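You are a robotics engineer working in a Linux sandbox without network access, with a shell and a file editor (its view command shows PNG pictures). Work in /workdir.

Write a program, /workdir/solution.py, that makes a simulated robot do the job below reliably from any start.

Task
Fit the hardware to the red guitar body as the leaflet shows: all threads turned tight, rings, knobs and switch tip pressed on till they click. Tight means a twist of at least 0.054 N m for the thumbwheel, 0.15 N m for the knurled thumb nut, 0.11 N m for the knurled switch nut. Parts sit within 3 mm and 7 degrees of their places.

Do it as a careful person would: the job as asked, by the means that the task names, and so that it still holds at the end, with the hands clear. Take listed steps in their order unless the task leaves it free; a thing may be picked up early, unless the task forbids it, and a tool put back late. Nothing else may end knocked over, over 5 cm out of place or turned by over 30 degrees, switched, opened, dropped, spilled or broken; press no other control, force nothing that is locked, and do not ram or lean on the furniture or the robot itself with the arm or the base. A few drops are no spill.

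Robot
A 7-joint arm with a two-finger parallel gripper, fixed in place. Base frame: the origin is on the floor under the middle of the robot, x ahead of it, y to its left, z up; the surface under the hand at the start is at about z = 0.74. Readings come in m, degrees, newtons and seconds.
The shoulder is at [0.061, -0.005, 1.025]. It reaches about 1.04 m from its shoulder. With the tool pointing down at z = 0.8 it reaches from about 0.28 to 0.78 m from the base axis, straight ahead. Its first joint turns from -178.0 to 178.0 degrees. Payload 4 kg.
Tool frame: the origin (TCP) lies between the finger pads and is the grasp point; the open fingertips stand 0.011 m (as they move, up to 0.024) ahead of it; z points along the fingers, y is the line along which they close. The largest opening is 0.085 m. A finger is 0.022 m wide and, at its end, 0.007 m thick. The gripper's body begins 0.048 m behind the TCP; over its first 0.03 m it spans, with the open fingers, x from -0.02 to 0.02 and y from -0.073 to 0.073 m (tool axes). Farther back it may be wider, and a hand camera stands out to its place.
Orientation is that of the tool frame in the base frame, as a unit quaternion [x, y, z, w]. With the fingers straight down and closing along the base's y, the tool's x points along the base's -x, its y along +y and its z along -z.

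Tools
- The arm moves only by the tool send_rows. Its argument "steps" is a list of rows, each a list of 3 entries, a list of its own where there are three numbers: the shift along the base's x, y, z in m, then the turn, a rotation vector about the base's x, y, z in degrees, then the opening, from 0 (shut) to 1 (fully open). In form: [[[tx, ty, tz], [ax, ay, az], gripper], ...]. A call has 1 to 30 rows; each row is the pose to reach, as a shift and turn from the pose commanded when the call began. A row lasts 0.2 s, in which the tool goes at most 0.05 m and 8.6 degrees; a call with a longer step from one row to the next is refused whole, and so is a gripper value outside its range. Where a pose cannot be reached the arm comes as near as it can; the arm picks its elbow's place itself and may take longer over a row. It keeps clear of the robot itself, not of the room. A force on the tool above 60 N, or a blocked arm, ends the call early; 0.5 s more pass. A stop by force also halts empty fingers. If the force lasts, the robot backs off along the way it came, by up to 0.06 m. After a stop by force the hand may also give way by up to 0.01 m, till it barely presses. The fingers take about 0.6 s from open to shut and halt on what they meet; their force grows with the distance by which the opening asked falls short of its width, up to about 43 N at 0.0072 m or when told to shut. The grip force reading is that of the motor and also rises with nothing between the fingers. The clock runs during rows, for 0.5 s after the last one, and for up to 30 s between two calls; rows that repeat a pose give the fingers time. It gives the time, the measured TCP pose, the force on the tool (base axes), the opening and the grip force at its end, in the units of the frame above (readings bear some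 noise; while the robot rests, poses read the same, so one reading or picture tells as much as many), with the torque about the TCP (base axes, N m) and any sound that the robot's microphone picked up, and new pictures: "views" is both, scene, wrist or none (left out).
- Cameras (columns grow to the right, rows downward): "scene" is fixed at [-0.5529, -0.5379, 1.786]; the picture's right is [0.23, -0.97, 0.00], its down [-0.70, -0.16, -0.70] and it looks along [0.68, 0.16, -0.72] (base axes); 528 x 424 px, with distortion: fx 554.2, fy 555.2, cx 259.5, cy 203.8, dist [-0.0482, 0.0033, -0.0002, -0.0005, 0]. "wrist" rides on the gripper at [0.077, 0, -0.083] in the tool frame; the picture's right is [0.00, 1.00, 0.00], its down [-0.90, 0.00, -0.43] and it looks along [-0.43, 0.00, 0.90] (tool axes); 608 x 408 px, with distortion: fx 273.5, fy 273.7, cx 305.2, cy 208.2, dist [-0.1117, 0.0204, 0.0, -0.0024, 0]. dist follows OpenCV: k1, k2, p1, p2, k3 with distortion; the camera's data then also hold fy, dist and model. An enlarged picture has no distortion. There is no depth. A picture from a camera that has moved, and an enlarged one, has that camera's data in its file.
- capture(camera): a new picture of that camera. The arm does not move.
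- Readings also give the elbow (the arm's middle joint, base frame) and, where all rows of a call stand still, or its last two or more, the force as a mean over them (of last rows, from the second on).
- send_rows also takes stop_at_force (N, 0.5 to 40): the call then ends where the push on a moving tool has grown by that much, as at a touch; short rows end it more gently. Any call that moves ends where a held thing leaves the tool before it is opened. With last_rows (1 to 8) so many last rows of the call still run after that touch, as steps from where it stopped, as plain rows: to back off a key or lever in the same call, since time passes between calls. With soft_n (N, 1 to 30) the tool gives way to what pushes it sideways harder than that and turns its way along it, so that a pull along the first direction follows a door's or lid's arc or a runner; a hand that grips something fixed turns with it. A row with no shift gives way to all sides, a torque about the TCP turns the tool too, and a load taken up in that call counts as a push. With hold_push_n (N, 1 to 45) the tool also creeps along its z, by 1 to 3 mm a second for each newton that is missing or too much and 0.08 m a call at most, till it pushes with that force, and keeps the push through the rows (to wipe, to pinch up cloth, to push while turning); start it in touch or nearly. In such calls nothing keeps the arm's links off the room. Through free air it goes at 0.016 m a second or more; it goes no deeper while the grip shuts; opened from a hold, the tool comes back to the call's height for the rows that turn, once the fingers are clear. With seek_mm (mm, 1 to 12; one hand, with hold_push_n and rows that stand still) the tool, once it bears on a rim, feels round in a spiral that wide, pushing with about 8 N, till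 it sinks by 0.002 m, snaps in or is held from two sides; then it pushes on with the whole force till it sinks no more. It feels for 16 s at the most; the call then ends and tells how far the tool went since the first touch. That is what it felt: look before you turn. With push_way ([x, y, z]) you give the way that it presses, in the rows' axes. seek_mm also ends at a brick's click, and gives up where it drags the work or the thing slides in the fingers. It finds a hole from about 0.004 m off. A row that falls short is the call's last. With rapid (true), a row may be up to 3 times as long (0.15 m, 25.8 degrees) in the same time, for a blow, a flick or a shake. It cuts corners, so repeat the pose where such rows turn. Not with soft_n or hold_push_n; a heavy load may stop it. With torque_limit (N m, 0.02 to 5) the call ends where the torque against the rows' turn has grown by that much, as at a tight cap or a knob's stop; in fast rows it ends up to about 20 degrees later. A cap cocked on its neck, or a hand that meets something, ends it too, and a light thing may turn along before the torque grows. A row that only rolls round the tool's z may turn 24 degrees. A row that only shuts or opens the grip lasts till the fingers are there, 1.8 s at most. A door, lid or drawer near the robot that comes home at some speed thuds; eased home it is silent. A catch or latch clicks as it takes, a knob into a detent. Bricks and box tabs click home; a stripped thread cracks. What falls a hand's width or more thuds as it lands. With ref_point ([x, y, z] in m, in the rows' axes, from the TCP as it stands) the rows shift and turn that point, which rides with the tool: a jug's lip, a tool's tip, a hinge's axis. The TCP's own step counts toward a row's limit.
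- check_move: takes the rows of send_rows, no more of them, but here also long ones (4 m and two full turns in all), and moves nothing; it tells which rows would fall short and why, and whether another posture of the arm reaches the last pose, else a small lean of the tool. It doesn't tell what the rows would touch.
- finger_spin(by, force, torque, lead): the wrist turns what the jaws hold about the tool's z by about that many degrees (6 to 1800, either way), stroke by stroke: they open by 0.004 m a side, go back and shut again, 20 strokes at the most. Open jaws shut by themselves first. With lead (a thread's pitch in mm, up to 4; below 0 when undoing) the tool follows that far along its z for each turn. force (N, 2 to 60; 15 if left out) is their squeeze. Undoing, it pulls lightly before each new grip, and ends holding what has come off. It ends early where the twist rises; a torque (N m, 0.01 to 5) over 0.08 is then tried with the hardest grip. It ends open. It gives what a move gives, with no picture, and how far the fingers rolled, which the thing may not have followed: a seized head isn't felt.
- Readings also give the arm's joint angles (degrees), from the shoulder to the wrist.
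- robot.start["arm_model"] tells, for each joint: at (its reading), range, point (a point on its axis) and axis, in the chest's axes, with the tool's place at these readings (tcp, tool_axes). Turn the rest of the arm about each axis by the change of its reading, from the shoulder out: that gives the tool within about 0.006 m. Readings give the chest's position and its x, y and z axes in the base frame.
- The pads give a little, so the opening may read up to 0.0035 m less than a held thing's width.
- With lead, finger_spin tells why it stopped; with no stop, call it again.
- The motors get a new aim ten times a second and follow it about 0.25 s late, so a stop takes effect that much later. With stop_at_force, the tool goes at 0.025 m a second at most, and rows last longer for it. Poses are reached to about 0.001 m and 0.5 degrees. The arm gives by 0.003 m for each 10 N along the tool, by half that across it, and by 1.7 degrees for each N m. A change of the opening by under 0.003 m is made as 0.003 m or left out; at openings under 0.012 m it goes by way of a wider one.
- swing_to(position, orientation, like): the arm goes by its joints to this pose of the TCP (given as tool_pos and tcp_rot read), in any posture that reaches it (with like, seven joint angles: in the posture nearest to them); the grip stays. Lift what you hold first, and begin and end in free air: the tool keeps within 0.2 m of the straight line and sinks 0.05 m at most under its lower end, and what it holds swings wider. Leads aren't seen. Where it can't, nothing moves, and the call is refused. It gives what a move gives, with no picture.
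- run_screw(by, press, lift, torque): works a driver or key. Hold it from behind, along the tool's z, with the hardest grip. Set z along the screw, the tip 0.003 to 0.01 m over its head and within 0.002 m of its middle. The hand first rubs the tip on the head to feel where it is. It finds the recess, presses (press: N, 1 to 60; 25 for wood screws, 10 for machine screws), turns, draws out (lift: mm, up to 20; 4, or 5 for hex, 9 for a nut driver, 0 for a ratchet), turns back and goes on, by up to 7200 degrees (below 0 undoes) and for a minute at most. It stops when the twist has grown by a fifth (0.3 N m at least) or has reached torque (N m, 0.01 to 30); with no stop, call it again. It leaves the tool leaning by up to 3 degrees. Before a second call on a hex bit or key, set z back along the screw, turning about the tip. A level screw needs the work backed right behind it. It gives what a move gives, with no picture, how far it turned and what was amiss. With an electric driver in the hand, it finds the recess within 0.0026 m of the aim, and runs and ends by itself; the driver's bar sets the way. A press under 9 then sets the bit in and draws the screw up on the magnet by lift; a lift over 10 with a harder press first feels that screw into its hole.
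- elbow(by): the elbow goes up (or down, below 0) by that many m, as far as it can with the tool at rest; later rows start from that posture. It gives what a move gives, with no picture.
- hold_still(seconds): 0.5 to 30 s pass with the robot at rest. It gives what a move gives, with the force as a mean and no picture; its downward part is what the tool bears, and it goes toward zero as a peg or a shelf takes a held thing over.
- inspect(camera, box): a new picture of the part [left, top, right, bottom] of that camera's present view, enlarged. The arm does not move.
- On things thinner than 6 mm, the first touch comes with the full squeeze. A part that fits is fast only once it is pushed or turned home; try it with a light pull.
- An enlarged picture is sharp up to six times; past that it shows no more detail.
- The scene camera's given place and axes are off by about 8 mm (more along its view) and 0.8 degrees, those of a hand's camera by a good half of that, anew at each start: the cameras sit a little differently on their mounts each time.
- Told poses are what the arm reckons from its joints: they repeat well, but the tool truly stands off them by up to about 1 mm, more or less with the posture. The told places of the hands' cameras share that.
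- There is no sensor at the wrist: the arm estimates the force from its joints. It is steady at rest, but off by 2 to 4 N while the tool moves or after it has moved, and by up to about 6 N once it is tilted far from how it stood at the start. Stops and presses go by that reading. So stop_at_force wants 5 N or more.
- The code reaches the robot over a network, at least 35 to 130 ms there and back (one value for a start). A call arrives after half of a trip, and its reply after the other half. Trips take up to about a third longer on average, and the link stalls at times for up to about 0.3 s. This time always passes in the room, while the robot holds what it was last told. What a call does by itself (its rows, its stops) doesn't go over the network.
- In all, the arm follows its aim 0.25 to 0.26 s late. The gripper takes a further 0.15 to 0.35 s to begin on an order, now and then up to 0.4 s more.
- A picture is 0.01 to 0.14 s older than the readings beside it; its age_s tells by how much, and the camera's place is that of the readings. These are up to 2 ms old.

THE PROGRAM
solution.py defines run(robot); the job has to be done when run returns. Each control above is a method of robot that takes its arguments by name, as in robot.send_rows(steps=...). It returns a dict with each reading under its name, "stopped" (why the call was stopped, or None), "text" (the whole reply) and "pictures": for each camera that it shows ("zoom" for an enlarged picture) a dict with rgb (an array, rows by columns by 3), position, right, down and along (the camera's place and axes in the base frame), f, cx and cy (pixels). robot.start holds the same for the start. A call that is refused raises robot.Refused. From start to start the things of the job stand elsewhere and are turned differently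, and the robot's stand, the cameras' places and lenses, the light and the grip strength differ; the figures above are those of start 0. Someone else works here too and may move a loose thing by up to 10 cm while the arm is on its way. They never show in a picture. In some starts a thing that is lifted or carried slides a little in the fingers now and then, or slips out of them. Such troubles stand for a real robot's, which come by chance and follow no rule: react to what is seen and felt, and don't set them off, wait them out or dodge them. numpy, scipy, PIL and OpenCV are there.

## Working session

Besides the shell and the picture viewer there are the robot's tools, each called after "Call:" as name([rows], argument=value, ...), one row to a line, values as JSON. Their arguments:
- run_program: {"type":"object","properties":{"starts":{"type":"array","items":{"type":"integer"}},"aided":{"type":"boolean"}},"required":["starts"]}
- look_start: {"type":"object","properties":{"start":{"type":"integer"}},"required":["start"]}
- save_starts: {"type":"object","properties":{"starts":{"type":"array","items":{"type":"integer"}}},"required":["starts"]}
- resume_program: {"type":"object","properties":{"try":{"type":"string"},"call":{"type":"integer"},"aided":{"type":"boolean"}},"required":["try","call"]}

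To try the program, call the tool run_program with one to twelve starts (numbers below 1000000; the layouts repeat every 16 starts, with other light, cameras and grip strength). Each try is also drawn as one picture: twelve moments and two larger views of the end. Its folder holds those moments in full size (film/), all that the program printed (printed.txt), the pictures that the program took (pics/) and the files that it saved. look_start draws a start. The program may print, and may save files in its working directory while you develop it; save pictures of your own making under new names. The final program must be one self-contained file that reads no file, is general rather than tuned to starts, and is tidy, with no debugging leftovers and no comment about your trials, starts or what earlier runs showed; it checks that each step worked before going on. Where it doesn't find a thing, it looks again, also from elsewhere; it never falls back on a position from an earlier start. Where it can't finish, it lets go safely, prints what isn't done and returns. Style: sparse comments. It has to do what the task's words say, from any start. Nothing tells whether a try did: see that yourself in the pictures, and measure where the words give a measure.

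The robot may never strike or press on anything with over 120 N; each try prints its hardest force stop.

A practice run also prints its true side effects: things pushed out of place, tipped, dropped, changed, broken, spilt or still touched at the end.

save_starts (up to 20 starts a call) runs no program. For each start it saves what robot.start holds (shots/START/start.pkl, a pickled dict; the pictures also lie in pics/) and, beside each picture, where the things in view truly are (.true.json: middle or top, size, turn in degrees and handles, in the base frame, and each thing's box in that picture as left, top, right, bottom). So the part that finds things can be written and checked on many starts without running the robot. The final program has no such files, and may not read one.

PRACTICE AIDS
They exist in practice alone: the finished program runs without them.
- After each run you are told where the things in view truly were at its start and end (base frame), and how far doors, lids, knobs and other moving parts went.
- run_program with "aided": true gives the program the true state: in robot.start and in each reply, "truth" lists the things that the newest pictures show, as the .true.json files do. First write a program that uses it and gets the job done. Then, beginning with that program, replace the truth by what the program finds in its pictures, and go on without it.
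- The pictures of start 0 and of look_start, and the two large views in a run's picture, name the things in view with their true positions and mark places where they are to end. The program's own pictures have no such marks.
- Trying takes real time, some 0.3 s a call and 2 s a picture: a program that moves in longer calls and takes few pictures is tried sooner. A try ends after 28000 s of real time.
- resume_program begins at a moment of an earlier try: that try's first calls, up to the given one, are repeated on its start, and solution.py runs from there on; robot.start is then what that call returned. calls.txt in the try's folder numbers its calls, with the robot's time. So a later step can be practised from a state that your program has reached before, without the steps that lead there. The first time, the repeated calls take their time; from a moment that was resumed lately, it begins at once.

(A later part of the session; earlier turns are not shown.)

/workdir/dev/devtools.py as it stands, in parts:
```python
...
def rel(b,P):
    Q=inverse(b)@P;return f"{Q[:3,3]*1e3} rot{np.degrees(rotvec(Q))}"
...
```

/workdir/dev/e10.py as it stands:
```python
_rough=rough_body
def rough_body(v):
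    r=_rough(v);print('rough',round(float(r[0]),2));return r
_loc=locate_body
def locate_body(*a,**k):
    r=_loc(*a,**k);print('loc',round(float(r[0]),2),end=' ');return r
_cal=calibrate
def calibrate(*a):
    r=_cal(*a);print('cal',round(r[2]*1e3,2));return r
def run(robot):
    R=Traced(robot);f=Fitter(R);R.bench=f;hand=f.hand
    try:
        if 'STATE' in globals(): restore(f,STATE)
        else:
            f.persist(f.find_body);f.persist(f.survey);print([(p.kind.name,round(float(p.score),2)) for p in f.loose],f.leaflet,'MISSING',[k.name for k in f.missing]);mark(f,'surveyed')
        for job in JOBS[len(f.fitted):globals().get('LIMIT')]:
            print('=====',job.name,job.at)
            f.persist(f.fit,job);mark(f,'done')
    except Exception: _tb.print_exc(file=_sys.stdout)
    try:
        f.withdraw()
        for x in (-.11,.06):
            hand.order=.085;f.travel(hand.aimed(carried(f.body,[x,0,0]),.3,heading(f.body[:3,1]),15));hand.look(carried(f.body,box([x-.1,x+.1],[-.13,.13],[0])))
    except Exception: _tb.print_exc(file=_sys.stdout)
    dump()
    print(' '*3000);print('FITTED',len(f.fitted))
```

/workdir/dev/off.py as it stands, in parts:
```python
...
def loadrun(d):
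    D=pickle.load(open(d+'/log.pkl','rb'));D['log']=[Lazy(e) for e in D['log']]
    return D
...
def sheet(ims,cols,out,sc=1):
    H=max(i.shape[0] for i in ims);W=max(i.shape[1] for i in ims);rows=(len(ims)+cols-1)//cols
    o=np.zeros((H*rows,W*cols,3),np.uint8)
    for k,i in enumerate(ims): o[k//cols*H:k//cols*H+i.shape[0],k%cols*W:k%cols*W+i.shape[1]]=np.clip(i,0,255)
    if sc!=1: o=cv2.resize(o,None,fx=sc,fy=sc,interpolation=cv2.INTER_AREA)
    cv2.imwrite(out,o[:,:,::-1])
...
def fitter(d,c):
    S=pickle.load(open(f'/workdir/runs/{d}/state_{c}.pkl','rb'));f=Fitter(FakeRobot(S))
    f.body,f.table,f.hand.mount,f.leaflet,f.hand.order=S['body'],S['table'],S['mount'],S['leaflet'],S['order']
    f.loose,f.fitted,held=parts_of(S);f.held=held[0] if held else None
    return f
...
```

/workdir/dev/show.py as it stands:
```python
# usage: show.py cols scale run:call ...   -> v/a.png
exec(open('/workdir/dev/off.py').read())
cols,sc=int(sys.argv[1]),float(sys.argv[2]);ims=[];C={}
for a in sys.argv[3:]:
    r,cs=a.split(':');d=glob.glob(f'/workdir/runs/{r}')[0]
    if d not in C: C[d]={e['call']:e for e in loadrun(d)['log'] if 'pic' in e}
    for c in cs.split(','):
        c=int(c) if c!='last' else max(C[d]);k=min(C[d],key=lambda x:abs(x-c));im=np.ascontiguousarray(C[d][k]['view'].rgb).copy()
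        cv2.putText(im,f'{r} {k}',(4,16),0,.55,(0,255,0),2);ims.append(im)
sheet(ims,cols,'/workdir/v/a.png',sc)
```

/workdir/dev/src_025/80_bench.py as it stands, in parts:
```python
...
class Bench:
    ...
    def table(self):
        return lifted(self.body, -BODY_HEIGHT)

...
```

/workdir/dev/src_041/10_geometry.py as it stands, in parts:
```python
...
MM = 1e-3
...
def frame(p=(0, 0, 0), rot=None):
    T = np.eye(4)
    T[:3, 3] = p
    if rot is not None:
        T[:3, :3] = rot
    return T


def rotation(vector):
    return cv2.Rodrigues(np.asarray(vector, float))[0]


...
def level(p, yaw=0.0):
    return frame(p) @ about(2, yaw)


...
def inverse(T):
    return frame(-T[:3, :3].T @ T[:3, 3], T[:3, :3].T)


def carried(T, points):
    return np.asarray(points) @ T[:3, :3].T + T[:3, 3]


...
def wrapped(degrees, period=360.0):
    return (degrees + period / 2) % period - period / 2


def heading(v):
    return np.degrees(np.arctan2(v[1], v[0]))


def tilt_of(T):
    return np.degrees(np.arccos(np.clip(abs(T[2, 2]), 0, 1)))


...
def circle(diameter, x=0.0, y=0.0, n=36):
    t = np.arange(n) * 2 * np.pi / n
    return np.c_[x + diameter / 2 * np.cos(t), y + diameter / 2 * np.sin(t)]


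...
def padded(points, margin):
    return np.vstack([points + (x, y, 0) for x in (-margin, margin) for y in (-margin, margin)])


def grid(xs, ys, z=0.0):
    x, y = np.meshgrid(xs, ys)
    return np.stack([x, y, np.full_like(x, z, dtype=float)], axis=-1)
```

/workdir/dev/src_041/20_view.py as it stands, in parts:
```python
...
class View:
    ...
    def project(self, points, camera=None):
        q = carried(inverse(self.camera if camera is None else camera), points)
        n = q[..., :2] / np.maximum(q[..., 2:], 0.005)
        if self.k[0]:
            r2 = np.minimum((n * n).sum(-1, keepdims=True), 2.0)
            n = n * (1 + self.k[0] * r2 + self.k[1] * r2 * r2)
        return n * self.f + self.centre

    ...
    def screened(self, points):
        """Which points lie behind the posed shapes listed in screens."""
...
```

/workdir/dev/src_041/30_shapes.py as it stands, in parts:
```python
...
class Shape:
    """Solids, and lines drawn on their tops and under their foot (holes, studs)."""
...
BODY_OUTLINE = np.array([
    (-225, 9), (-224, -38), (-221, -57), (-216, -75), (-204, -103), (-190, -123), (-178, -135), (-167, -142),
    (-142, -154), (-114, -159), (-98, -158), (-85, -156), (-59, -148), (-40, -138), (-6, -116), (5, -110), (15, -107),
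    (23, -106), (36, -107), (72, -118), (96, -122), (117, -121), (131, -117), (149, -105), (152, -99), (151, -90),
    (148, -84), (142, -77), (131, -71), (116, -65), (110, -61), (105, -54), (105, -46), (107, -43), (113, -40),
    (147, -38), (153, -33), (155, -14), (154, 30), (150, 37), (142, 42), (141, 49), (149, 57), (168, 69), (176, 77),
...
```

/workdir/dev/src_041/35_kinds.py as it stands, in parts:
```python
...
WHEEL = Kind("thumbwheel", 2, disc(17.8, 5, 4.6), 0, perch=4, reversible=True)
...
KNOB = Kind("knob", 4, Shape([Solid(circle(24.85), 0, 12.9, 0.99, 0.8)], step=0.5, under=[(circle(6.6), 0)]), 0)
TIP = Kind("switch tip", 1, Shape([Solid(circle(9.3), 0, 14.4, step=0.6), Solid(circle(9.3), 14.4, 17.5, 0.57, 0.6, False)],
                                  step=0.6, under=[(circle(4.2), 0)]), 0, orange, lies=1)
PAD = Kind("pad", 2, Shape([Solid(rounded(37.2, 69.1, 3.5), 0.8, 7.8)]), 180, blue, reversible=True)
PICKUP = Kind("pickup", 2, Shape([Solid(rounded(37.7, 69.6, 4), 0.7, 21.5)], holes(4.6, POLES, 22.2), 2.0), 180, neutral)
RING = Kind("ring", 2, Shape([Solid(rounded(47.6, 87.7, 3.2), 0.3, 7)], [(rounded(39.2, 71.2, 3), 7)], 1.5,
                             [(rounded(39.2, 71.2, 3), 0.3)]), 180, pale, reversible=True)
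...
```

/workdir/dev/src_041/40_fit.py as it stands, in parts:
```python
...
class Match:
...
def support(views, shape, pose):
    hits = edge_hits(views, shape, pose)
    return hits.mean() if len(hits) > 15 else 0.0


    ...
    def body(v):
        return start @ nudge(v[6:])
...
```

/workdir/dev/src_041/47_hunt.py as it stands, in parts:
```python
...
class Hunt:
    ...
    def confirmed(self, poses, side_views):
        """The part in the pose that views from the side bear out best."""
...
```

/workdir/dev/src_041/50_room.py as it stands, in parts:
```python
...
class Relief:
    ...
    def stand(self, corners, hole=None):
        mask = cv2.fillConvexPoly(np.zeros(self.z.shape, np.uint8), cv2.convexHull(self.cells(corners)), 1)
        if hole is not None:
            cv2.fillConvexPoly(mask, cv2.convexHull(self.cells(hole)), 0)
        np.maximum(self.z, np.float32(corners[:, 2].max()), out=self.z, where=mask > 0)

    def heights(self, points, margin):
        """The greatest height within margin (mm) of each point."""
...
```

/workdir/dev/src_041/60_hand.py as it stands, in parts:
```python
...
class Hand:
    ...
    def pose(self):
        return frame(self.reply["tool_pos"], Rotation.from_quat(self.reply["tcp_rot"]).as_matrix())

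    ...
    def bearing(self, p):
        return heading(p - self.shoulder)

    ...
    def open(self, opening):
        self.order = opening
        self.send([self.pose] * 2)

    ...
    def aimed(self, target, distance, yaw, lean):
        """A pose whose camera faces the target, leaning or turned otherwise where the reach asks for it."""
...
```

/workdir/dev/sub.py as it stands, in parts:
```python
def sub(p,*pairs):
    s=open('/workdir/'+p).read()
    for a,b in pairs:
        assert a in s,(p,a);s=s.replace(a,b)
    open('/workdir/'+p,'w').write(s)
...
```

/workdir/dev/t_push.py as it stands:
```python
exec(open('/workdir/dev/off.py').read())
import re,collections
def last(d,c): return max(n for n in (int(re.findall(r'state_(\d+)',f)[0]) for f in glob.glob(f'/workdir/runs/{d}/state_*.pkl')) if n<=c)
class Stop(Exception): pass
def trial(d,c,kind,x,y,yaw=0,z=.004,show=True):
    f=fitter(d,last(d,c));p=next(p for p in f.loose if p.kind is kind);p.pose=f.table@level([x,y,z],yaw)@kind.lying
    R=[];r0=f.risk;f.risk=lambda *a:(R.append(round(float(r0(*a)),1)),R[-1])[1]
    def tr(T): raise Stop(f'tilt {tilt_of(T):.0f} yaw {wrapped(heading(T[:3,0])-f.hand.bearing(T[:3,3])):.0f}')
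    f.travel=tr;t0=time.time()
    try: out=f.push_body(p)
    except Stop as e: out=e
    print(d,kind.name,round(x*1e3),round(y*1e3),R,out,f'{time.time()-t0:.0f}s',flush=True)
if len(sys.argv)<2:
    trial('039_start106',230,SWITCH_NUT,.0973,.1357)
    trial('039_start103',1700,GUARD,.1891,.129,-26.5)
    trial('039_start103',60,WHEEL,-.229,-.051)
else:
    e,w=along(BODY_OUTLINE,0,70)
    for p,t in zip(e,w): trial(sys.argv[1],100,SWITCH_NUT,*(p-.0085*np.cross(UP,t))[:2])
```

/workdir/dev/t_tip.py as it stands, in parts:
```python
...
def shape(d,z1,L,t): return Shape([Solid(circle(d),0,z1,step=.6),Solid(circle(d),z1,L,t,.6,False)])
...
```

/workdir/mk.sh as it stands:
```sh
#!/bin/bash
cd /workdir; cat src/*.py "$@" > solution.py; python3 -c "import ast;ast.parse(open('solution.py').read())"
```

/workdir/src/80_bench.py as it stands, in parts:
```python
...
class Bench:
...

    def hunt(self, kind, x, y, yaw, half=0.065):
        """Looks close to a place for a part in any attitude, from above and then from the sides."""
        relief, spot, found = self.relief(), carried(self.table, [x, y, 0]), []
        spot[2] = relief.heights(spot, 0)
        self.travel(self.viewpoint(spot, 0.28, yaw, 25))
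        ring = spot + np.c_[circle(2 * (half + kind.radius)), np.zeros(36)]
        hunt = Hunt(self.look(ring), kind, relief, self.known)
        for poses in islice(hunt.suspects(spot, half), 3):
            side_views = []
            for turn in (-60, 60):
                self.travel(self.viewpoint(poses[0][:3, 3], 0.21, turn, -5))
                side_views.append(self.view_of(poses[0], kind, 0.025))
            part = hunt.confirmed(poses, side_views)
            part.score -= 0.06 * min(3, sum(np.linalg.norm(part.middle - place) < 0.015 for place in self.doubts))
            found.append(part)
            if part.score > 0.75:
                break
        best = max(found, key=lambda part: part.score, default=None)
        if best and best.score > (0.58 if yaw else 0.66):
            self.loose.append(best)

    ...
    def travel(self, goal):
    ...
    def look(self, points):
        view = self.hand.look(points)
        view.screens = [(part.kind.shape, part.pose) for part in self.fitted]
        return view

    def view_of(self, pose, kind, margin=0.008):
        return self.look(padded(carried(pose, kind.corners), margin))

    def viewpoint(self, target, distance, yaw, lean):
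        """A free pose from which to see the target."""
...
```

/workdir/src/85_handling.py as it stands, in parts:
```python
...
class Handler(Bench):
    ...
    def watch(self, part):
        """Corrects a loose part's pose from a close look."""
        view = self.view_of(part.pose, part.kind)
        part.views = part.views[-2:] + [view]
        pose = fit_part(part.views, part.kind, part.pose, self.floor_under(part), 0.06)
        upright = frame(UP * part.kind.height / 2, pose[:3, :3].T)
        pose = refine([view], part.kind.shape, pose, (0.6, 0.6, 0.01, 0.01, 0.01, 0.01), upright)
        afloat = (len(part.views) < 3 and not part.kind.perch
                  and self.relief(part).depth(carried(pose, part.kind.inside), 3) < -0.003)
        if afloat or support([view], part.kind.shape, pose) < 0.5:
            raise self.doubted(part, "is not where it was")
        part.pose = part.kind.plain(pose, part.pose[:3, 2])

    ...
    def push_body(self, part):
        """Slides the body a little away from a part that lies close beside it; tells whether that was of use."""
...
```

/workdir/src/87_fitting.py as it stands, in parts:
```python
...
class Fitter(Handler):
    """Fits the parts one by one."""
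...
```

```bash
cd /workdir; sed -n 100,130p src/40_fit.py; cat > dev/t_push2.py <<'EOF'
exec(open('/workdir/dev/t_push.py').read().split('if len(sys.argv)')[0])
_pl=Fitter.push_length
def pl(s,part,spot,way):
    r=_pl(s,part,spot,way);print('   spot',(carried(inverse(s.body),spot)*1e3).round(),(s.body[:3,:3].T@way).round(2),r,R,flush=True);R.clear();return r
Fitter.push_length=pl
for d,P in [('042_start96',frame([.1214,-.0679,.0082],rotation(np.radians([-66.1,68.8,68.5])))),('042_start101',frame([.133,-.0435,.008],rotation(np.radians([122.8,3,-128.7])))),('042_start106',frame([.131,-.0435,.008],rotation(np.radians([122.8,3,-128.7]))))]:
    f=fitter(d,last(d,9999));p=next(p for p in f.loose if p.kind is TIP)
    print(d,rel(f.table,p.pose));p.pose=f.table@P
    R=[];r0=f.risk;f.risk=lambda *a:(R.append(round(float(r0(*a)),1)),R[-1])[1]
    def tr(T): raise Stop(f'tilt {tilt_of(T):.0f} yaw {wrapped(heading(T[:3,0])-f.hand.bearing(T[:3,3])):.0f}')
    f.travel=tr;t0=time.time()
    try: out=f.push_body(p)
    except Stop as e: out=e
    print(out,time.time()-t0)
EOF
timeout 550 python3 dev/t_push2.py
```

```text
def support(views, shape, pose):
    hits = edge_hits(views, shape, pose)
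    return hits.mean() if len(hits) > 15 else 0.0


def refine(views, shape, pose, spread, axes=np.eye(4), search=True):
    """Fits a pose; spread is its doubt in mm and degrees along axes given in the shape's frame."""
    spread = np.maximum(np.r_[np.multiply(spread[:3], MM), np.radians(spread[3:])], 1e-6)
    x, before, after = np.zeros(6), pose @ axes, inverse(axes)

    def posed(v):
        return before @ nudge(v) @ after
    matches = matches_of(views, shape, pose, 3 * spread[:3].max() / MM + 2) if search else []
    if matches:
        x = scatter(matches, posed, spread)
    for reach in (0.9, 0.6, 0.4):
        matches = matches_of(views, shape, posed(x), reach)
        if matches:
            x = settle(lambda v: np.concatenate([m.misses(posed(v)) for m in matches]),
                       np.concatenate([m.weight for m in matches]),
                       np.concatenate([np.full(len(m.points), max(0.6, m.reach / 4)) for m in matches]),
                       x, np.zeros(6), spread, rounds=2)
    return posed(x)


def rough_body(view):
    """The body's pose from its red silhouette."""
    step = 0.006
    xs, ys = np.arange(-0.7, 1.1, step), np.arange(-1.0, 1.0, step)
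    rgb, seen = view.rectified(grid(xs, ys, TABLE_Z + 0.8 * BODY_HEIGHT))
042_start96 [121.4 -67.9   8.2] z[0.04 1.   0.04] y[-1.    0.04 -0.  ]
   spot [134. -73.   0.] [-0.48 -0.88 -0.  ] 0.0 [99.0, 99.0, 99.0, 99.0, 99.0, 99.0]
   spot [143. -38.   0.] [-0.06  1.    0.  ] 0.0 [99.0, 99.0, 99.0, 99.0, 99.0]
   spot [149. -86.   0.] [-0.89 -0.45 -0.  ] 0.0 [99.0, 99.0, 99.0, 99.0, 99.0, 99.0]
   spot [154. -24.   0.] [-0.99  0.1   0.  ] 0.0 [99.0, 99.0, 99.0, 99.0]
False 38.08210349082947
042_start101 [117.4 -45.7   7.9] z[0.97 0.23 0.05] y[-0.23  0.97  0.  ]
   spot [143. -38.   0.] [-0.06  1.   -0.  ] 0.0 [99.0, 99.0, 99.0, 99.0, 99.0]
   spot [134. -73.  -0.] [-0.48 -0.88  0.  ] 0.0 [99.0, 99.0, 99.0, 99.0, 99.0, 99.0]
   spot [154. -24.  -0.] [-0.99  0.1   0.  ] 0.0 [99.0, 99.0, 99.0]
   spot [149. -86.   0.] [-0.89 -0.45  0.  ] 0.0 [99.0, 99.0, 99.0, 99.0, 99.0]
False 35.816956996917725
042_start106 [114.4 -42.1   8.9] z[ 0.97 -0.23 -0.01] y[0.23 0.97 0.  ]
   spot [143. -38.   0.] [-0.06  1.    0.  ] 0.0 [99.0, 99.0, 99.0, 99.0, 99.0]
   spot [134. -73.   0.] [-0.48 -0.88 -0.  ] 0.0 [99.0, 99.0, 99.0, 99.0, 99.0, 99.0]
   spot [154. -24.   0.] [-0.99  0.1  -0.  ] 0.0 [99.0, 99.0, 99.0]
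   spot [149. -86.   0.] [-0.89 -0.45 -0.  ] 0.0 [99.0, 99.0, 99.0, 99.0, 99.0, 99.0]
False 38.850483894348145
```

```bash
cd /workdir; cat > /tmp/ed.py <<'EOF'
exec(open('dev/sub.py').read())
sub('src/80_bench.py',('''            side_views = []
            for turn in (-60, 60):
                self.travel(self.viewpoint(poses[0][:3, 3], 0.21, turn, -5))
                side_views.append(self.view_of(poses[0], kind, 0.025))
            part = hunt.confirmed(poses, side_views)
''','''            part = hunt.confirmed(poses, [self.side_view(poses[0], kind, side) for side in (-1, 1)])
'''),('''    def hunt(self, kind, x, y, yaw, half=0.065):''','''    def side_view(self, pose, kind, side):
        """A close view of a part from the left or right, from where little of it is hidden."""
        hand, relief, target, corners = self.hand, self.relief(), pose[:3, 3], carried(pose, kind.corners)

        def hidden(stand):
            eye = (hand.aimed(target, 0.21, hand.bearing(target) + stand[0], stand[1]) @ hand.mount)[:3, 3]
            rays = corners + np.linspace(0.06, 0.3, 13)[:, None, None] * (eye - corners)
            return round(2.5 * np.mean((relief.heights(rays, 0) > rays[..., 2] + 0.004).any(0)))
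        stands = [(side * turn, lean) for lean in (-5, 50, 10) for turn in (60, 100, 20)]
        self.travel(self.viewpoint(target, 0.21, *min(stands, key=hidden)))
        return self.view_of(pose, kind, 0.025)

    def hunt(self, kind, x, y, yaw, half=0.065):'''))
EOF
python3 /tmp/ed.py; cat > dev/t_side.py <<'EOF'
exec(open('/workdir/dev/t_push.py').read().split('if len(sys.argv)')[0])
for d in ('042_start96','042_start101','042_start108'):
    f=fitter(d,last(d,9999));f.loose=[p for p in f.loose if p.kind is not TIP]
    f.viewpoint=lambda t,dist,yaw,lean:(yaw,lean);out=[];f.travel=out.append;f.view_of=lambda *a:None
    for kind,x,y,z in [(TIP,.12,-.044,.004),(TIP,.147,-.044,.004),(TIP,.3,-.1,0),(KNOB,-.1,-.16,.004),(KNOB,-.23,0,.004),(KNOB,0,.125,.004),(PAD,.045,0,.026),(PICKUP,.045,0,.034),(WHEEL,-.089,.037,.05),(RING,.045,0,.047),(KNOB,.11,0,.03)]:
        out.clear();t0=time.time()
        for s in (-1,1): f.side_view(f.table@level([x,y,z])@kind.lying,kind,s)
        print(d,kind.name,x,y,out,f'{time.time()-t0:.1f}')
EOF
timeout 500 python3 dev/t_side.py
```

```text
042_start96 switch tip 0.12 -0.044 [(-100, -5), (60, 50)] 0.1
042_start96 switch tip 0.147 -0.044 [(-60, -5), (60, 50)] 0.1
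042_start96 switch tip 0.3 -0.1 [(-60, -5), (60, -5)] 0.1Traceback (most recent call last):
  File "/workdir/dev/t_side.py", line 7, in <module>
    for s in (-1,1): f.side_view(f.table@level([x,y,z])@kind.lying,kind,s)
                     ~~~~~~~~~~~^^^^^^^^^^^^^^^^^^^^^^^^^^^^^^^^^^^^^^^^^^
  File "<string>", line 1601, in side_view
  File "<string>", line 1597, in hidden
  File "<string>", line 1252, in aimed
Setback: the camera cannot be brought there
```

```bash
cd /workdir; cat > /tmp/ed.py <<'EOF'
exec(open('dev/sub.py').read())
sub('src/80_bench.py',('''            eye = (hand.aimed(target, 0.21, hand.bearing(target) + stand[0], stand[1]) @ hand.mount)[:3, 3]
''','''            try:
                eye = (hand.aimed(target, 0.21, hand.bearing(target) + stand[0], stand[1]) @ hand.mount)[:3, 3]
            except Setback:
                return np.inf
'''))
EOF
python3 /tmp/ed.py; timeout 500 python3 dev/t_side.py
```

```text
042_start96 switch tip 0.12 -0.044 [(-100, -5), (60, 50)] 0.1
042_start96 switch tip 0.147 -0.044 [(-60, -5), (60, 50)] 0.1
042_start96 switch tip 0.3 -0.1 [(-60, -5), (60, -5)] 0.1
042_start96 knob -0.1 -0.16 [(-100, -5), (100, -5)] 0.1
042_start96 knob -0.23 0 [(-20, -5), (60, -5)] 0.1
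042_start96 knob 0 0.125 [(-60, -5), (20, -5)] 0.1
042_start96 pad 0.045 0 [(-60, -5), (100, -5)] 0.1
042_start96 pickup 0.045 0 [(-60, -5), (60, -5)] 0.1
042_start96 thumbwheel -0.089 0.037 [(-60, -5), (60, -5)] 0.1
042_start96 ring 0.045 0 [(-60, -5), (60, -5)] 0.1
042_start96 knob 0.11 0 [(-60, -5), (60, -5)] 0.1
042_start101 switch tip 0.12 -0.044 [(-100, -5), (60, 50)] 0.1
042_start101 switch tip 0.147 -0.044 [(-60, -5), (60, 50)] 0.1
042_start101 switch tip 0.3 -0.1 [(-60, -5), (60, -5)] 0.1
042_start101 knob -0.1 -0.16 [(-100, -5), (100, -5)] 0.1
042_start101 knob -0.23 0 [(-20, -5), (60, -5)] 0.1
042_start101 knob 0 0.125 [(-60, -5), (20, -5)] 0.1
042_start101 pad 0.045 0 [(-60, -5), (100, -5)] 0.1
042_start101 pickup 0.045 0 [(-60, -5), (60, -5)] 0.1
042_start101 thumbwheel -0.089 0.037 [(-60, -5), (60, -5)] 0.1
042_start101 ring 0.045 0 [(-60, -5), (60, -5)] 0.1
042_start101 knob 0.11 0 [(-60, -5), (60, -5)] 0.1
042_start108 switch tip 0.12 -0.044 [(-20, -5), (60, -5)] 0.1
042_start108 switch tip 0.147 -0.044 [(-60, -5), (60, -5)] 0.1
042_start108 switch tip 0.3 -0.1 [(-60, 10), (60, 50)] 0.1
042_start108 knob -0.1 -0.16 [(-100, -5), (60, 50)] 0.1
042_start108 knob -0.23 0 [(-60, 50), (60, -5)] 0.1
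042_start108 knob 0 0.125 [(-60, -5), (20, -5)] 0.1
042_start108 pad 0.045 0 [(-60, 50), (100, -5)] 0.1
042_start108 pickup 0.045 0 [(-60, -5), (60, -5)] 0.1
042_start108 thumbwheel -0.089 0.037 [(-60, -5), (60, -5)] 0.1
042_start108 ring 0.045 0 [(-60, -5), (60, -5)] 0.1
042_start108 knob 0.11 0 [(-60, -5), (60, -5)] 0.1
```

```bash
cd /workdir; cat runs/041*/printed.txt runs/039*/printed.txt | grep "^Setback" | sed 's/Setback: //; s/the [a-z ]* \(is\|has\|was\|had\|cannot\|did\|does\|sits\) /\1 /' | sort | uniq -c | sort -rn | head -20; grep -B6 "is not where it was" runs/041*/printed.txt | grep "FOUND\|not where\|hunt" | cut -c1-170 | head -50
```

```text
    127 was held up on its way (the held thing left the tool).
     43 cannot be gripped where it seems to lie.
     34 has something in the fingers' way.
     33 has slipped out of the fingers.
     30 had to be dragged to a better place.
     23 had to be given more room.
     22 is not where it was.
     16 was not gripped.
     13 does not catch, so it is taken to be upside down.
      4 did not come up.
      2 was held up on its way (stopped in row 8: the held thing left the tool; the commanded pose is now the measured one).
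      2 is not fast.
      1 was held up on its way (stopped in row 9: the held thing left the tool; the commanded pose is now the measured one).
      1 was held up on its way (stopped in row 7: the held thing left the tool; the commanded pose is now the measured one).
      1 was held up on its way (stopped in row 6: the held thing left the tool; the commanded pose is now the measured one).
      1 was held up on its way (stopped in row 5: the held thing left the tool; the commanded pose is now the measured one).
      1 was held up on its way (stopped in row 22: the held thing left the tool; the commanded pose is now the measured one).
      1 was held up on its way (stopped in row 16: the held thing left the tool; the commanded pose is now the measured one).
      1 was held up on its way (stopped in row 11: the held thing left the tool; the commanded pose is now the measured one).
      1 was held up on its way (stopped in row 10: the held thing left the tool; the commanded pose is now the measured one).
runs/041_start112/printed.txt- [426] hunt [-259.9  -30.7    0. ] found [('thumb nut', '[-259.4  -30.5   -0.1] rot[ -0.8   0.2 148.7]', 0.93)]
runs/041_start112/printed.txt-  FOUND score 0.93 tilt 1 no truth
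runs/041_start112/printed.txt:Setback: the ring is not where it was.
runs/041_start113/printed.txt:Setback: the knob is not where it was.
runs/041_start114/printed.txt:Setback: the ring is not where it was.
runs/041_start114/printed.txt-  FOUND score 0.60 tilt 4 true [383.7 137.7   7. ] tilt 0 off 383
runs/041_start114/printed.txt:Setback: the knob is not where it was.
runs/041_start116/printed.txt:Setback: the thumb nut is not where it was.
runs/041_start117/printed.txt:Setback: the switch nut is not where it was.
runs/041_start120/printed.txt:Setback: the thumbwheel is not where it was.
runs/041_start121/printed.txt:Setback: the thumb nut is not where it was.
runs/041_start121/printed.txt:Setback: the knob is not where it was.
runs/041_start122/printed.txt:Setback: the thumbwheel is not where it was.
runs/041_start122/printed.txt- [135] hunt [-238.6  -18.9    0. ] found [('thumbwheel', '[-239.5  -18.7    5.7] rot[-0.  10.9  0.4]', 0.78)]
runs/041_start122/printed.txt-  FOUND score 0.78 tilt 11 true [-238.3  -18.7    8. ] tilt 11 off 1
runs/041_start122/printed.txt:Setback: the thumbwheel is not where it was.
runs/041_start122/printed.txt- [157] hunt [-238.4  -19.     0. ] found [('thumbwheel', '[-239.5  -18.7    5.7] rot[ 0.  11.2 -0.3]', 0.71)]
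runs/041_start122/printed.txt-  FOUND score 0.71 tilt 11 true [-238.3  -18.7    8. ] tilt 11 off 1
runs/041_start122/printed.txt:Setback: the thumbwheel is not where it was.
runs/041_start122/printed.txt- [207] hunt [-238.9  -19.   -70. ] found [('thumbwheel', '[-239.5  -18.8    5.7] rot[-0.  10.6  0.3]', 0.67)]
runs/041_start122/printed.txt-  FOUND score 0.67 tilt 11 true [-238.3  -18.7    8. ] tilt 11 off 1
runs/041_start122/printed.txt:Setback: the thumbwheel is not where it was.
runs/041_start122/printed.txt- [275] hunt [-238.9  -18.6  -70. ] found [('thumbwheel', '[-239.6  -18.8    5.6] rot[-0.4 10.8  3.8]', 0.63)]
runs/041_start122/printed.txt-  FOUND score 0.63 tilt 11 true [-238.3  -18.7    8. ] tilt 11 off 1
runs/041_start122/printed.txt:Setback: the thumbwheel is not where it was.
runs/041_start122/printed.txt- [331] hunt [-238.7  -18.7  -70. ] found [('thumbwheel', '[-239.5  -18.9    5.7] rot[-0.3 10.2  3.8]', 0.63)]
runs/041_start122/printed.txt-  FOUND score 0.63 tilt 10 true [-238.3  -18.7    8. ] tilt 11 off 1
runs/041_start122/printed.txt:Setback: the thumbwheel is not where it was.
runs/041_start122/printed.txt- [387] hunt [-238.8  -18.8  -70. ] found [('thumbwheel', '[-239.6  -18.7    5.9] rot[-0.1 10.9  1.2]', 0.66)]
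runs/041_start122/printed.txt-  FOUND score 0.66 tilt 11 true [-238.3  -18.7    8. ] tilt 11 off 1
runs/041_start122/printed.txt:Setback: the thumbwheel is not where it was.
runs/041_start122/printed.txt- [443] hunt [-238.6  -18.7  -70. ] found [('thumbwheel', '[-239.5  -18.9    5.7] rot[-0.6 10.4  6.2]', 0.68)]
runs/041_start122/printed.txt-  FOUND score 0.68 tilt 10 true [-238.3  -18.7    8. ] tilt 11 off 1
runs/041_start122/printed.txt:Setback: the thumbwheel is not where it was.
runs/041_start127/printed.txt:Setback: the ring is not where it was.
```

```bash
cd /workdir; grep -v "^loc\|suspect" runs/041_start122/printed.txt | sed -n 28,60p | cut -c1-170; python3 dev/show.py 3 .8 '041_start122:128,132,135,138,160,210'
```

```text
 [79] check_hold shift [-0.5 -0.2 -0. ] rot [-0.  -0.   0.2] sup [0.93, 0.93, 0.93] w=18.1
 [80] sight_body [ 0.2 -0.1] sup 0.87 0.87
   #84 send stop_a=7 p[-88.5  37.7  30.2] F[0.6 0.7 2.3] w18.1 j=64,7 row 18: touch 
 [84] insert foot [0.1 0.  2. ] rot[-0.1  0.   0.4]
   #90 send stop_a=7 p[-89.2  36.9  25.9] F[-1.5 -0.8  2.3] w25.7 j=63,7  
   #106 fing by=14 torque=0.14 lead=0.05 p[-88.6  37.   26.1] F[-0.2 -0.1  2. ] w27.5 j=64,-14 the twist at the wrist rose to the torque asked for {'fingers rolled': 2.0,
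   #110 fing by=14 torque=0.14 lead=0.05 p[-88.7  37.   25.4] F[0.7 0.  1.4] w27.5 j=65,-17 the twist at the wrist rose to the torque asked for {'fingers rolled': 2.0, 's
 [113] tighten True calls 27
 [114] sits True [-0.2  0.2  0.5] rot[-0.4  0.2  0.2] sup 0.85
== done at call 114 t=257
===== thumbwheel (-89, -37)
 [114] hindrance None
 [117] watch FAILED sup [0.45, 0.43]
 [117] approach FAILED sup [0.45, 0.43]
Setback: the thumbwheel is not where it was.
 [135] hunt [-238.6  -18.9    0. ] found [('thumbwheel', '[-239.5  -18.7    5.7] rot[-0.  10.9  0.4]', 0.78)]
  FOUND score 0.78 tilt 11 true [-238.3  -18.7    8. ] tilt 11 off 1
 [135] scan [-239.   -18.7    0. ] found [('thumbwheel', '[-239.5  -18.7    5.7] rot[-0.  10.9  0.4]', 0.78)]
 [135] hindrance None
 [139] watch FAILED sup [0.47, 0.42]
 [139] approach FAILED sup [0.47, 0.42]
Setback: the thumbwheel is not where it was.
 [157] hunt [-238.4  -19.     0. ] found [('thumbwheel', '[-239.5  -18.7    5.7] rot[ 0.  11.2 -0.3]', 0.71)]
  FOUND score 0.71 tilt 11 true [-238.3  -18.7    8. ] tilt 11 off 1
 [157] scan [-239.1  -18.7    0. ] found [('thumbwheel', '[-239.5  -18.7    5.7] rot[ 0.  11.2 -0.3]', 0.71)]
 [157] hindrance None
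 [161] watch FAILED sup [0.46, 0.39]
 [161] approach FAILED sup [0.46, 0.39]
Setback: the thumbwheel is not where it was.
 [179] hunt [-238.5  -19.1    0. ] found []
 [179] scan [-239.   -18.7    0. ] found []
 [193] hunt [-238.3  -18.5   70. ] found []
 [193] scan [-239.   -18.7   70. ] found []
```

View /workdir/v/a.png

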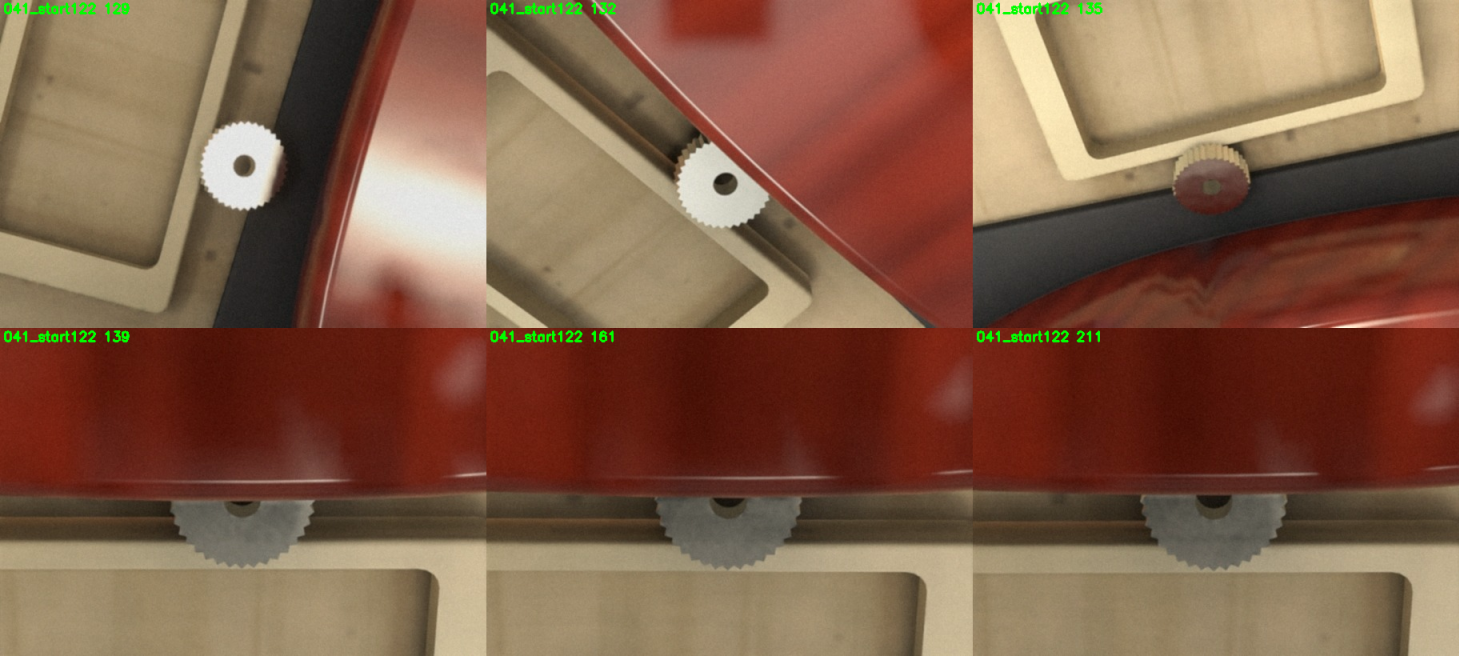

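```bash
cd /workdir; sed -n 60,110p src/30_shapes.py; grep -n "CAVITY_WALLS\|BODY_LINES\|BODY_OUTLINE" src/*.py | cut -c1-200
```

```text
            points.append(p)
            tangents.append(t)
        return np.vstack(points), np.vstack(tangents)


BODY_OUTLINE = np.array([
    (-225, 9), (-224, -38), (-221, -57), (-216, -75), (-204, -103), (-190, -123), (-178, -135), (-167, -142),
    (-142, -154), (-114, -159), (-98, -158), (-85, -156), (-59, -148), (-40, -138), (-6, -116), (5, -110), (15, -107),
    (23, -106), (36, -107), (72, -118), (96, -122), (117, -121), (131, -117), (149, -105), (152, -99), (151, -90),
    (148, -84), (142, -77), (131, -71), (116, -65), (110, -61), (105, -54), (105, -46), (107, -43), (113, -40),
    (147, -38), (153, -33), (155, -14), (154, 30), (150, 37), (142, 42), (141, 49), (149, 57), (168, 69), (176, 77),
    (181, 87), (183, 95), (183, 101), (181, 107), (173, 116), (158, 124), (150, 127), (129, 129), (107, 128),
    (92, 125), (44, 109), (33, 108), (21, 109), (10, 112), (-8, 119), (-38, 138), (-54, 145), (-83, 154), (-101, 157),
    (-115, 157), (-131, 156), (-144, 153), (-163, 145), (-182, 131), (-191, 122), (-201, 108), (-213, 82),
    (-222, 49)], float)
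STUDS = [(-133, 41), (-133, -41)]
POSTS = [(-89, 37), (-89, -37)]
SWITCH = (129, 92)
POTS = [(-177, -84), (-134, -113), (-83, -113), (-35, -92)]
PEGS = [(5, -61), (53, -84), (93, -69)]
CAVITIES = [(-45, 0), (45, 0)]
CAVITY_DEPTH = 20
NECK_POCKET = rounded(78, 54, 4, 119, 0), -16
MAT = rounded(429, 331, 12, -21, 0), 4
TABLE = rounded(899, 580, 1, -20, 93), 0
FREE_PATCHES = [(-183, 5), (15, 76), (-105, 103)]
TABLE_PATCHES = [*product(range(-415, -270, 28), range(-145, 210, 32)), *product(range(240, 381, 28), range(-145, 60, 32))]
RIMS = {at: (rounded(39.3, 71.3, 3, *at), 0) for at in CAVITIES}
CAVITY_RIMS = Shape([], RIMS.values(), step=2.5)
CAVITY_WALLS = Shape([Solid(rounded(*block, 0.1, x + dx, dy), -CAVITY_DEPTH, 0, step=10) for x, _ in CAVITIES
                      for block, dx, dy in [((24, 120), -31.7, 0), ((24, 120), 31.7, 0),
                                            ((80, 40), 0, -55.7), ((80, 40), 0, 55.7)]])


def collar(at, diameter, z0, z1):
    return [Solid(circle(diameter, *at), z0, z1, step=0.8, foot=False)]


def pin(at, diameter, z0, z1, chamfer, top):
    return collar(at, diameter, z0, z1 - chamfer) + [
        Solid(circle(diameter, *at), z1 - chamfer, z1, top / diameter, 0.6, foot=False)]


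FITTINGS = {at: collar(at, 13.4, 0, 2.1) + pin(at, 7.9, 2.1, 21.1, 1.6, 6) for at in STUDS}
FITTINGS.update({at: collar(at, 9.4, 0, 3.1) + pin(at, 4, 3.1, 19.1, 1.3, 2) for at in POSTS})
FITTINGS.update({at: collar(at, 10.5, 0, 7.2) + pin(at, 4.4, 7.2, 13.2, 1.3, 2.6) for at in PEGS})
FITTINGS.update({at: pin(at, 6, 2.3, 12.2, 1.3, 4.2) for at in POTS})
FITTINGS[SWITCH] = pin(SWITCH, 11.7, 0, 9, 1.3, 10) + collar(SWITCH, 5.9, 9, 12.1) + pin(SWITCH, 3.6, 12.1, 21, 1.1, 2.2)
BODY_FEATURES = Shape(sum(FITTINGS.values(), []), RIMS.values())
BODY_LINES = Shape([Solid(BODY_OUTLINE, -42, -4, step=2)], [(BODY_OUTLINE * 0.98, 0), (NECK_POCKET[0], 0)], 2)
TABLE_LINES = Shape([], [MAT, TABLE, (rounded(421, 240, 1, -20, 295), 0)], 2)
src/30_shapes.py:65:BODY_OUTLINE = np.array([
src/30_shapes.py:89:CAVITY_WALLS = Shape([Solid(rounded(*block, 0.1, x + dx, dy), -CAVITY_DEPTH, 0, step=10) for x, _ in CAVITIES
src/30_shapes.py:109:BODY_LINES = Shape([Solid(BODY_OUTLINE, -42, -4, step=2)], [(BODY_OUTLINE * 0.98, 0), (NECK_POCKET[0], 0)], 2)
src/40_fit.py:135:        corners = BODY_OUTLINE @ about(2, yaw)[:2, :2].T * MM / step + 45
src/47_hunt.py:34:        scenery = [(BODY_FEATURES, relief.body, 1), (BODY_LINES, relief.body, 2), (TABLE_LINES, relief.table, 2)]
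src/50_room.py:39:        outline = self.cells(carried(body, along(BODY_OUTLINE, 0, 3)[0]))
src/85_handling.py:53:        body, edge = self.body, along(BODY_OUTLINE, 0, 3)[0]
src/85_handling.py:67:        hand, body, (edge, ways) = self.hand, self.body, along(BODY_OUTLINE, 0, 3)
src/85_handling.py:227:        for (point, way), turn, inset in product(zip(*along(BODY_OUTLINE, 0, 12)), (-15, 0, 15), (0.021, 0.016)):
src/87_fitting.py:251:            view.screens.append((CAVITY_WALLS, self.body))
```

```bash
cd /workdir; cat > /tmp/ed.py <<'EOF'
exec(open('dev/sub.py').read())
sub('src/30_shapes.py',('''        return np.vstack(points), np.vstack(tangents)

''','''        return np.vstack(points), np.vstack(tangents)


class Slab:
    """A block of any outline below z = 0, which hides what lies beside it."""

    def __init__(self, outline):
        self.corner = outline.min(0) - 2
        self.mask = np.zeros(np.int32(np.ptp(outline, axis=0) + 5)[::-1], np.uint8)
        cv2.fillPoly(self.mask, [np.int32(outline - self.corner)], 1)

    def covers(self, points):
        cells = np.clip(np.round(points[..., :2] / MM - self.corner), 0, np.subtract(self.mask.shape[::-1], 1)).astype(int)
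        return self.mask[cells[..., 1], cells[..., 0]] > 0

    def hides(self, points, eye):
        rays = (eye - points) * points[:, 2:] / (points[:, 2:] - eye[2])
        crossing = self.covers(points + np.multiply.outer((0.3, 0.6, 0.95), rays)).any(0)
        return crossing & (points[:, 2] < -0.005) & ~self.covers(points)

'''),('''TABLE_LINES =''','''BODY_BULK = Shape([Slab(BODY_OUTLINE)])
TABLE_LINES ='''))
s=open('src/80_bench.py').read()
a=s.index('    def side_view(self');b=s.index('    def hunt(self')
s=s[:a]+'''    def side_view(self, pose, kind, side):
        """A close view of a part from the left or right, from where the body hides little of it."""
        hand, target, back = self.hand, pose[:3, 3], inverse(self.body)

        def hidden(stand):
            try:
                camera = back @ hand.aimed(target, 0.21, hand.bearing(target) + stand[0], stand[1]) @ hand.mount
            except Setback:
                return np.inf
            return round(4 * BODY_BULK.solids[0].hides(carried(back @ pose, kind.corners), camera[:3, 3]).mean())
        stands = [(side * turn, lean) for lean in (-5, 50, 10) for turn in (60, 100, 20)]
        self.travel(self.viewpoint(target, 0.21, *min(stands, key=hidden)))
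        return self.view_of(pose, kind, 0.025)

'''+s[b:]
open('src/80_bench.py','w').write(s)
sub('src/80_bench.py',('''        return self.look(padded(carried(pose, kind.corners), margin))
''','''        view = self.look(padded(carried(pose, kind.corners), margin))
        view.screens.append((BODY_BULK, self.body))
        return view
'''))
sub('src/85_handling.py',('''        """Corrects a loose part's pose from a close look."""
        view = self.view_of(part.pose, part.kind)
''','''        """Corrects a loose part's pose from a close look, unless it is well known and hidden from here."""
        view = self.view_of(part.pose, part.kind)
        if len(part.views) > 2 and view.screened(carried(part.pose, part.kind.corners)).mean() > 0.6:
            return
'''))
EOF
python3 /tmp/ed.py; timeout 500 python3 dev/t_side.py | head -24; cat > dev/t_watch.py <<'EOF'
exec(open('/workdir/dev/t_push.py').read().split('if len(sys.argv)')[0])
d='041_start122';f=fitter(d,114);L={e['call']:e for e in loadrun(f'/workdir/runs/{d}')['log'] if 'pic' in e}
P=f.table@frame([-.2395,-.0187,.0057],rotation(np.radians([0,10.9,.4])));ims=[]
for c in (132,135,139,161):
    v=L[c]['view'];a=support([v],WHEEL.shape,P);v.screens=[(BODY_BULK,f.body)]
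    print(c,round(a,2),round(support([v],WHEEL.shape,P),2),v.screened(carried(P,WHEEL.corners)).mean())
    im=np.ascontiguousarray(v.rgb).copy();pts=carried(f.table,grid(np.arange(-.27,-.21,.002),np.arange(-.05,.01,.002),.01)).reshape(-1,3)
    for u,h in zip(v.project(pts),v.screened(pts)): cv2.circle(im,tuple(int(x) for x in u),1,(255,255,0) if h else (0,255,0),-1)
    ims.append(im)
sheet(ims,2,'/workdir/v/a.png',.8)
EOF
timeout 200 python3 dev/t_watch.py
```

```text
042_start96 switch tip 0.12 -0.044 [(-100, -5), (60, 50)] 0.0
042_start96 switch tip 0.147 -0.044 [(-60, -5), (60, 50)] 0.0
042_start96 switch tip 0.3 -0.1 [(-60, -5), (60, -5)] 0.0
042_start96 knob -0.1 -0.16 [(-100, -5), (100, -5)] 0.0
042_start96 knob -0.23 0 [(-20, -5), (60, -5)] 0.0
042_start96 knob 0 0.125 [(-60, -5), (60, -5)] 0.0
042_start96 pad 0.045 0 [(-60, -5), (60, -5)] 0.0
042_start96 pickup 0.045 0 [(-60, -5), (60, -5)] 0.0
042_start96 thumbwheel -0.089 0.037 [(-60, -5), (60, -5)] 0.0
042_start96 ring 0.045 0 [(-60, -5), (60, -5)] 0.0
042_start96 knob 0.11 0 [(-60, -5), (60, -5)] 0.0
042_start101 switch tip 0.12 -0.044 [(-60, -5), (60, 50)] 0.0
042_start101 switch tip 0.147 -0.044 [(-60, -5), (60, 50)] 0.0
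042_start101 switch tip 0.3 -0.1 [(-60, -5), (60, -5)] 0.0
042_start101 knob -0.1 -0.16 [(-100, -5), (100, -5)] 0.0
042_start101 knob -0.23 0 [(-20, -5), (60, -5)] 0.0
042_start101 knob 0 0.125 [(-60, -5), (60, -5)] 0.0
042_start101 pad 0.045 0 [(-60, -5), (60, -5)] 0.0
042_start101 pickup 0.045 0 [(-60, -5), (60, -5)] 0.0
042_start101 thumbwheel -0.089 0.037 [(-60, -5), (60, -5)] 0.0
042_start101 ring 0.045 0 [(-60, -5), (60, -5)] 0.0
042_start101 knob 0.11 0 [(-60, -5), (60, -5)] 0.0
042_start108 switch tip 0.12 -0.044 [(-60, -5), (60, -5)] 0.0
042_start108 switch tip 0.147 -0.044 [(-60, -5), (60, -5)] 0.0
132 0.68 0.96 0.5362318840579711
135 0.78 0.78 0.0
139 0.41 0.91 0.717391304347826
161 0.37 0.87 0.6884057971014492
```

View /workdir/v/a.png

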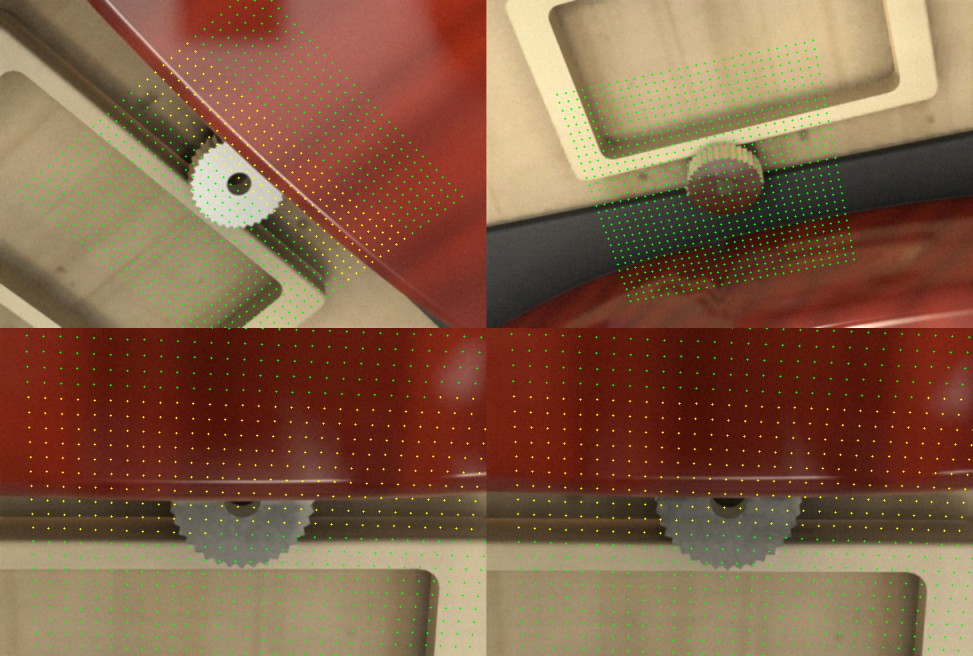

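```bash
cd /workdir; cat dev/e14.py; python3 - <<'EOF'
a=open('dev/e14.py').read();b=open('dev/e19.py').read()
open('dev/e22.py','w').write(f"""SEED=7
_init=Fitter.__init__
def _i(s,robot):
    _init(s,robot);wall=int(abs(robot.start['tool_pos'][0]*1e4))%2;print('MODE','wall' if wall else 'random')
    exec({b!r} if wall else {a!r},globals())
Fitter.__init__=_i
""")
EOF
./mk.sh dev/devtools.py dev/truth.py dev/e22.py dev/e10.py; python3 -c "import ast;ast.parse(open('solution.py').read())"; rm -rf dev/src_043; cp -r src dev/src_043
```

```text
PATIENCE=4600
ARM=[None,None,0]
_grasp=Fitter.grasp
def _g(s,part,grip):
    if ARM[1] is None: ARM[1]=np.random.default_rng(int(abs(s.robot.start['tool_pos'][0]*1e6)+abs(s.robot.start['tool_pos'][1]*1e4)+globals().get('SEED',0)))
    ARM[0]=None;_grasp(s,part,grip)
    if ARM[1].random()<globals().get('ODDS',.3) and s.hand.reply['clock']<3600: ARM[0]=int(ARM[1].integers(1,30))
Fitter.grasp=_g
_send=Hand.send
def _s(s,poses,openings=None,**o):
    f=s.robot.bench
    if ARM[0] is None or not f.held or o or openings: return _send(s,poses,openings,**o)
    if len(poses)<ARM[0]: ARM[0]-=len(poses);return _send(s,poses)
    k=ARM[0];ARM[0]=None;w=s.width;more=poses[k:k+1] or poses[k-1:k]
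    _send(s,poses[:k]+more,[s.order]*max(0,k-2)+[min(w+.006,.085)]*min(3,k+1))
    if s.width<w+.003: _send(s,[s.pose]*2,[min(w+.006,.085)]*2)
    _send(s,[s.pose]*3);ARM[2]+=1
    print('DROP',f.held.kind.name,carried(inverse(f.table),s.pose[:3,3])*1e3,f"t={s.reply['clock']:.0f} w={s.width*1e3:.0f}")
    s.reply['stopped']='the held thing left the tool';return s.reply['stopped']
Hand.send=_s
```

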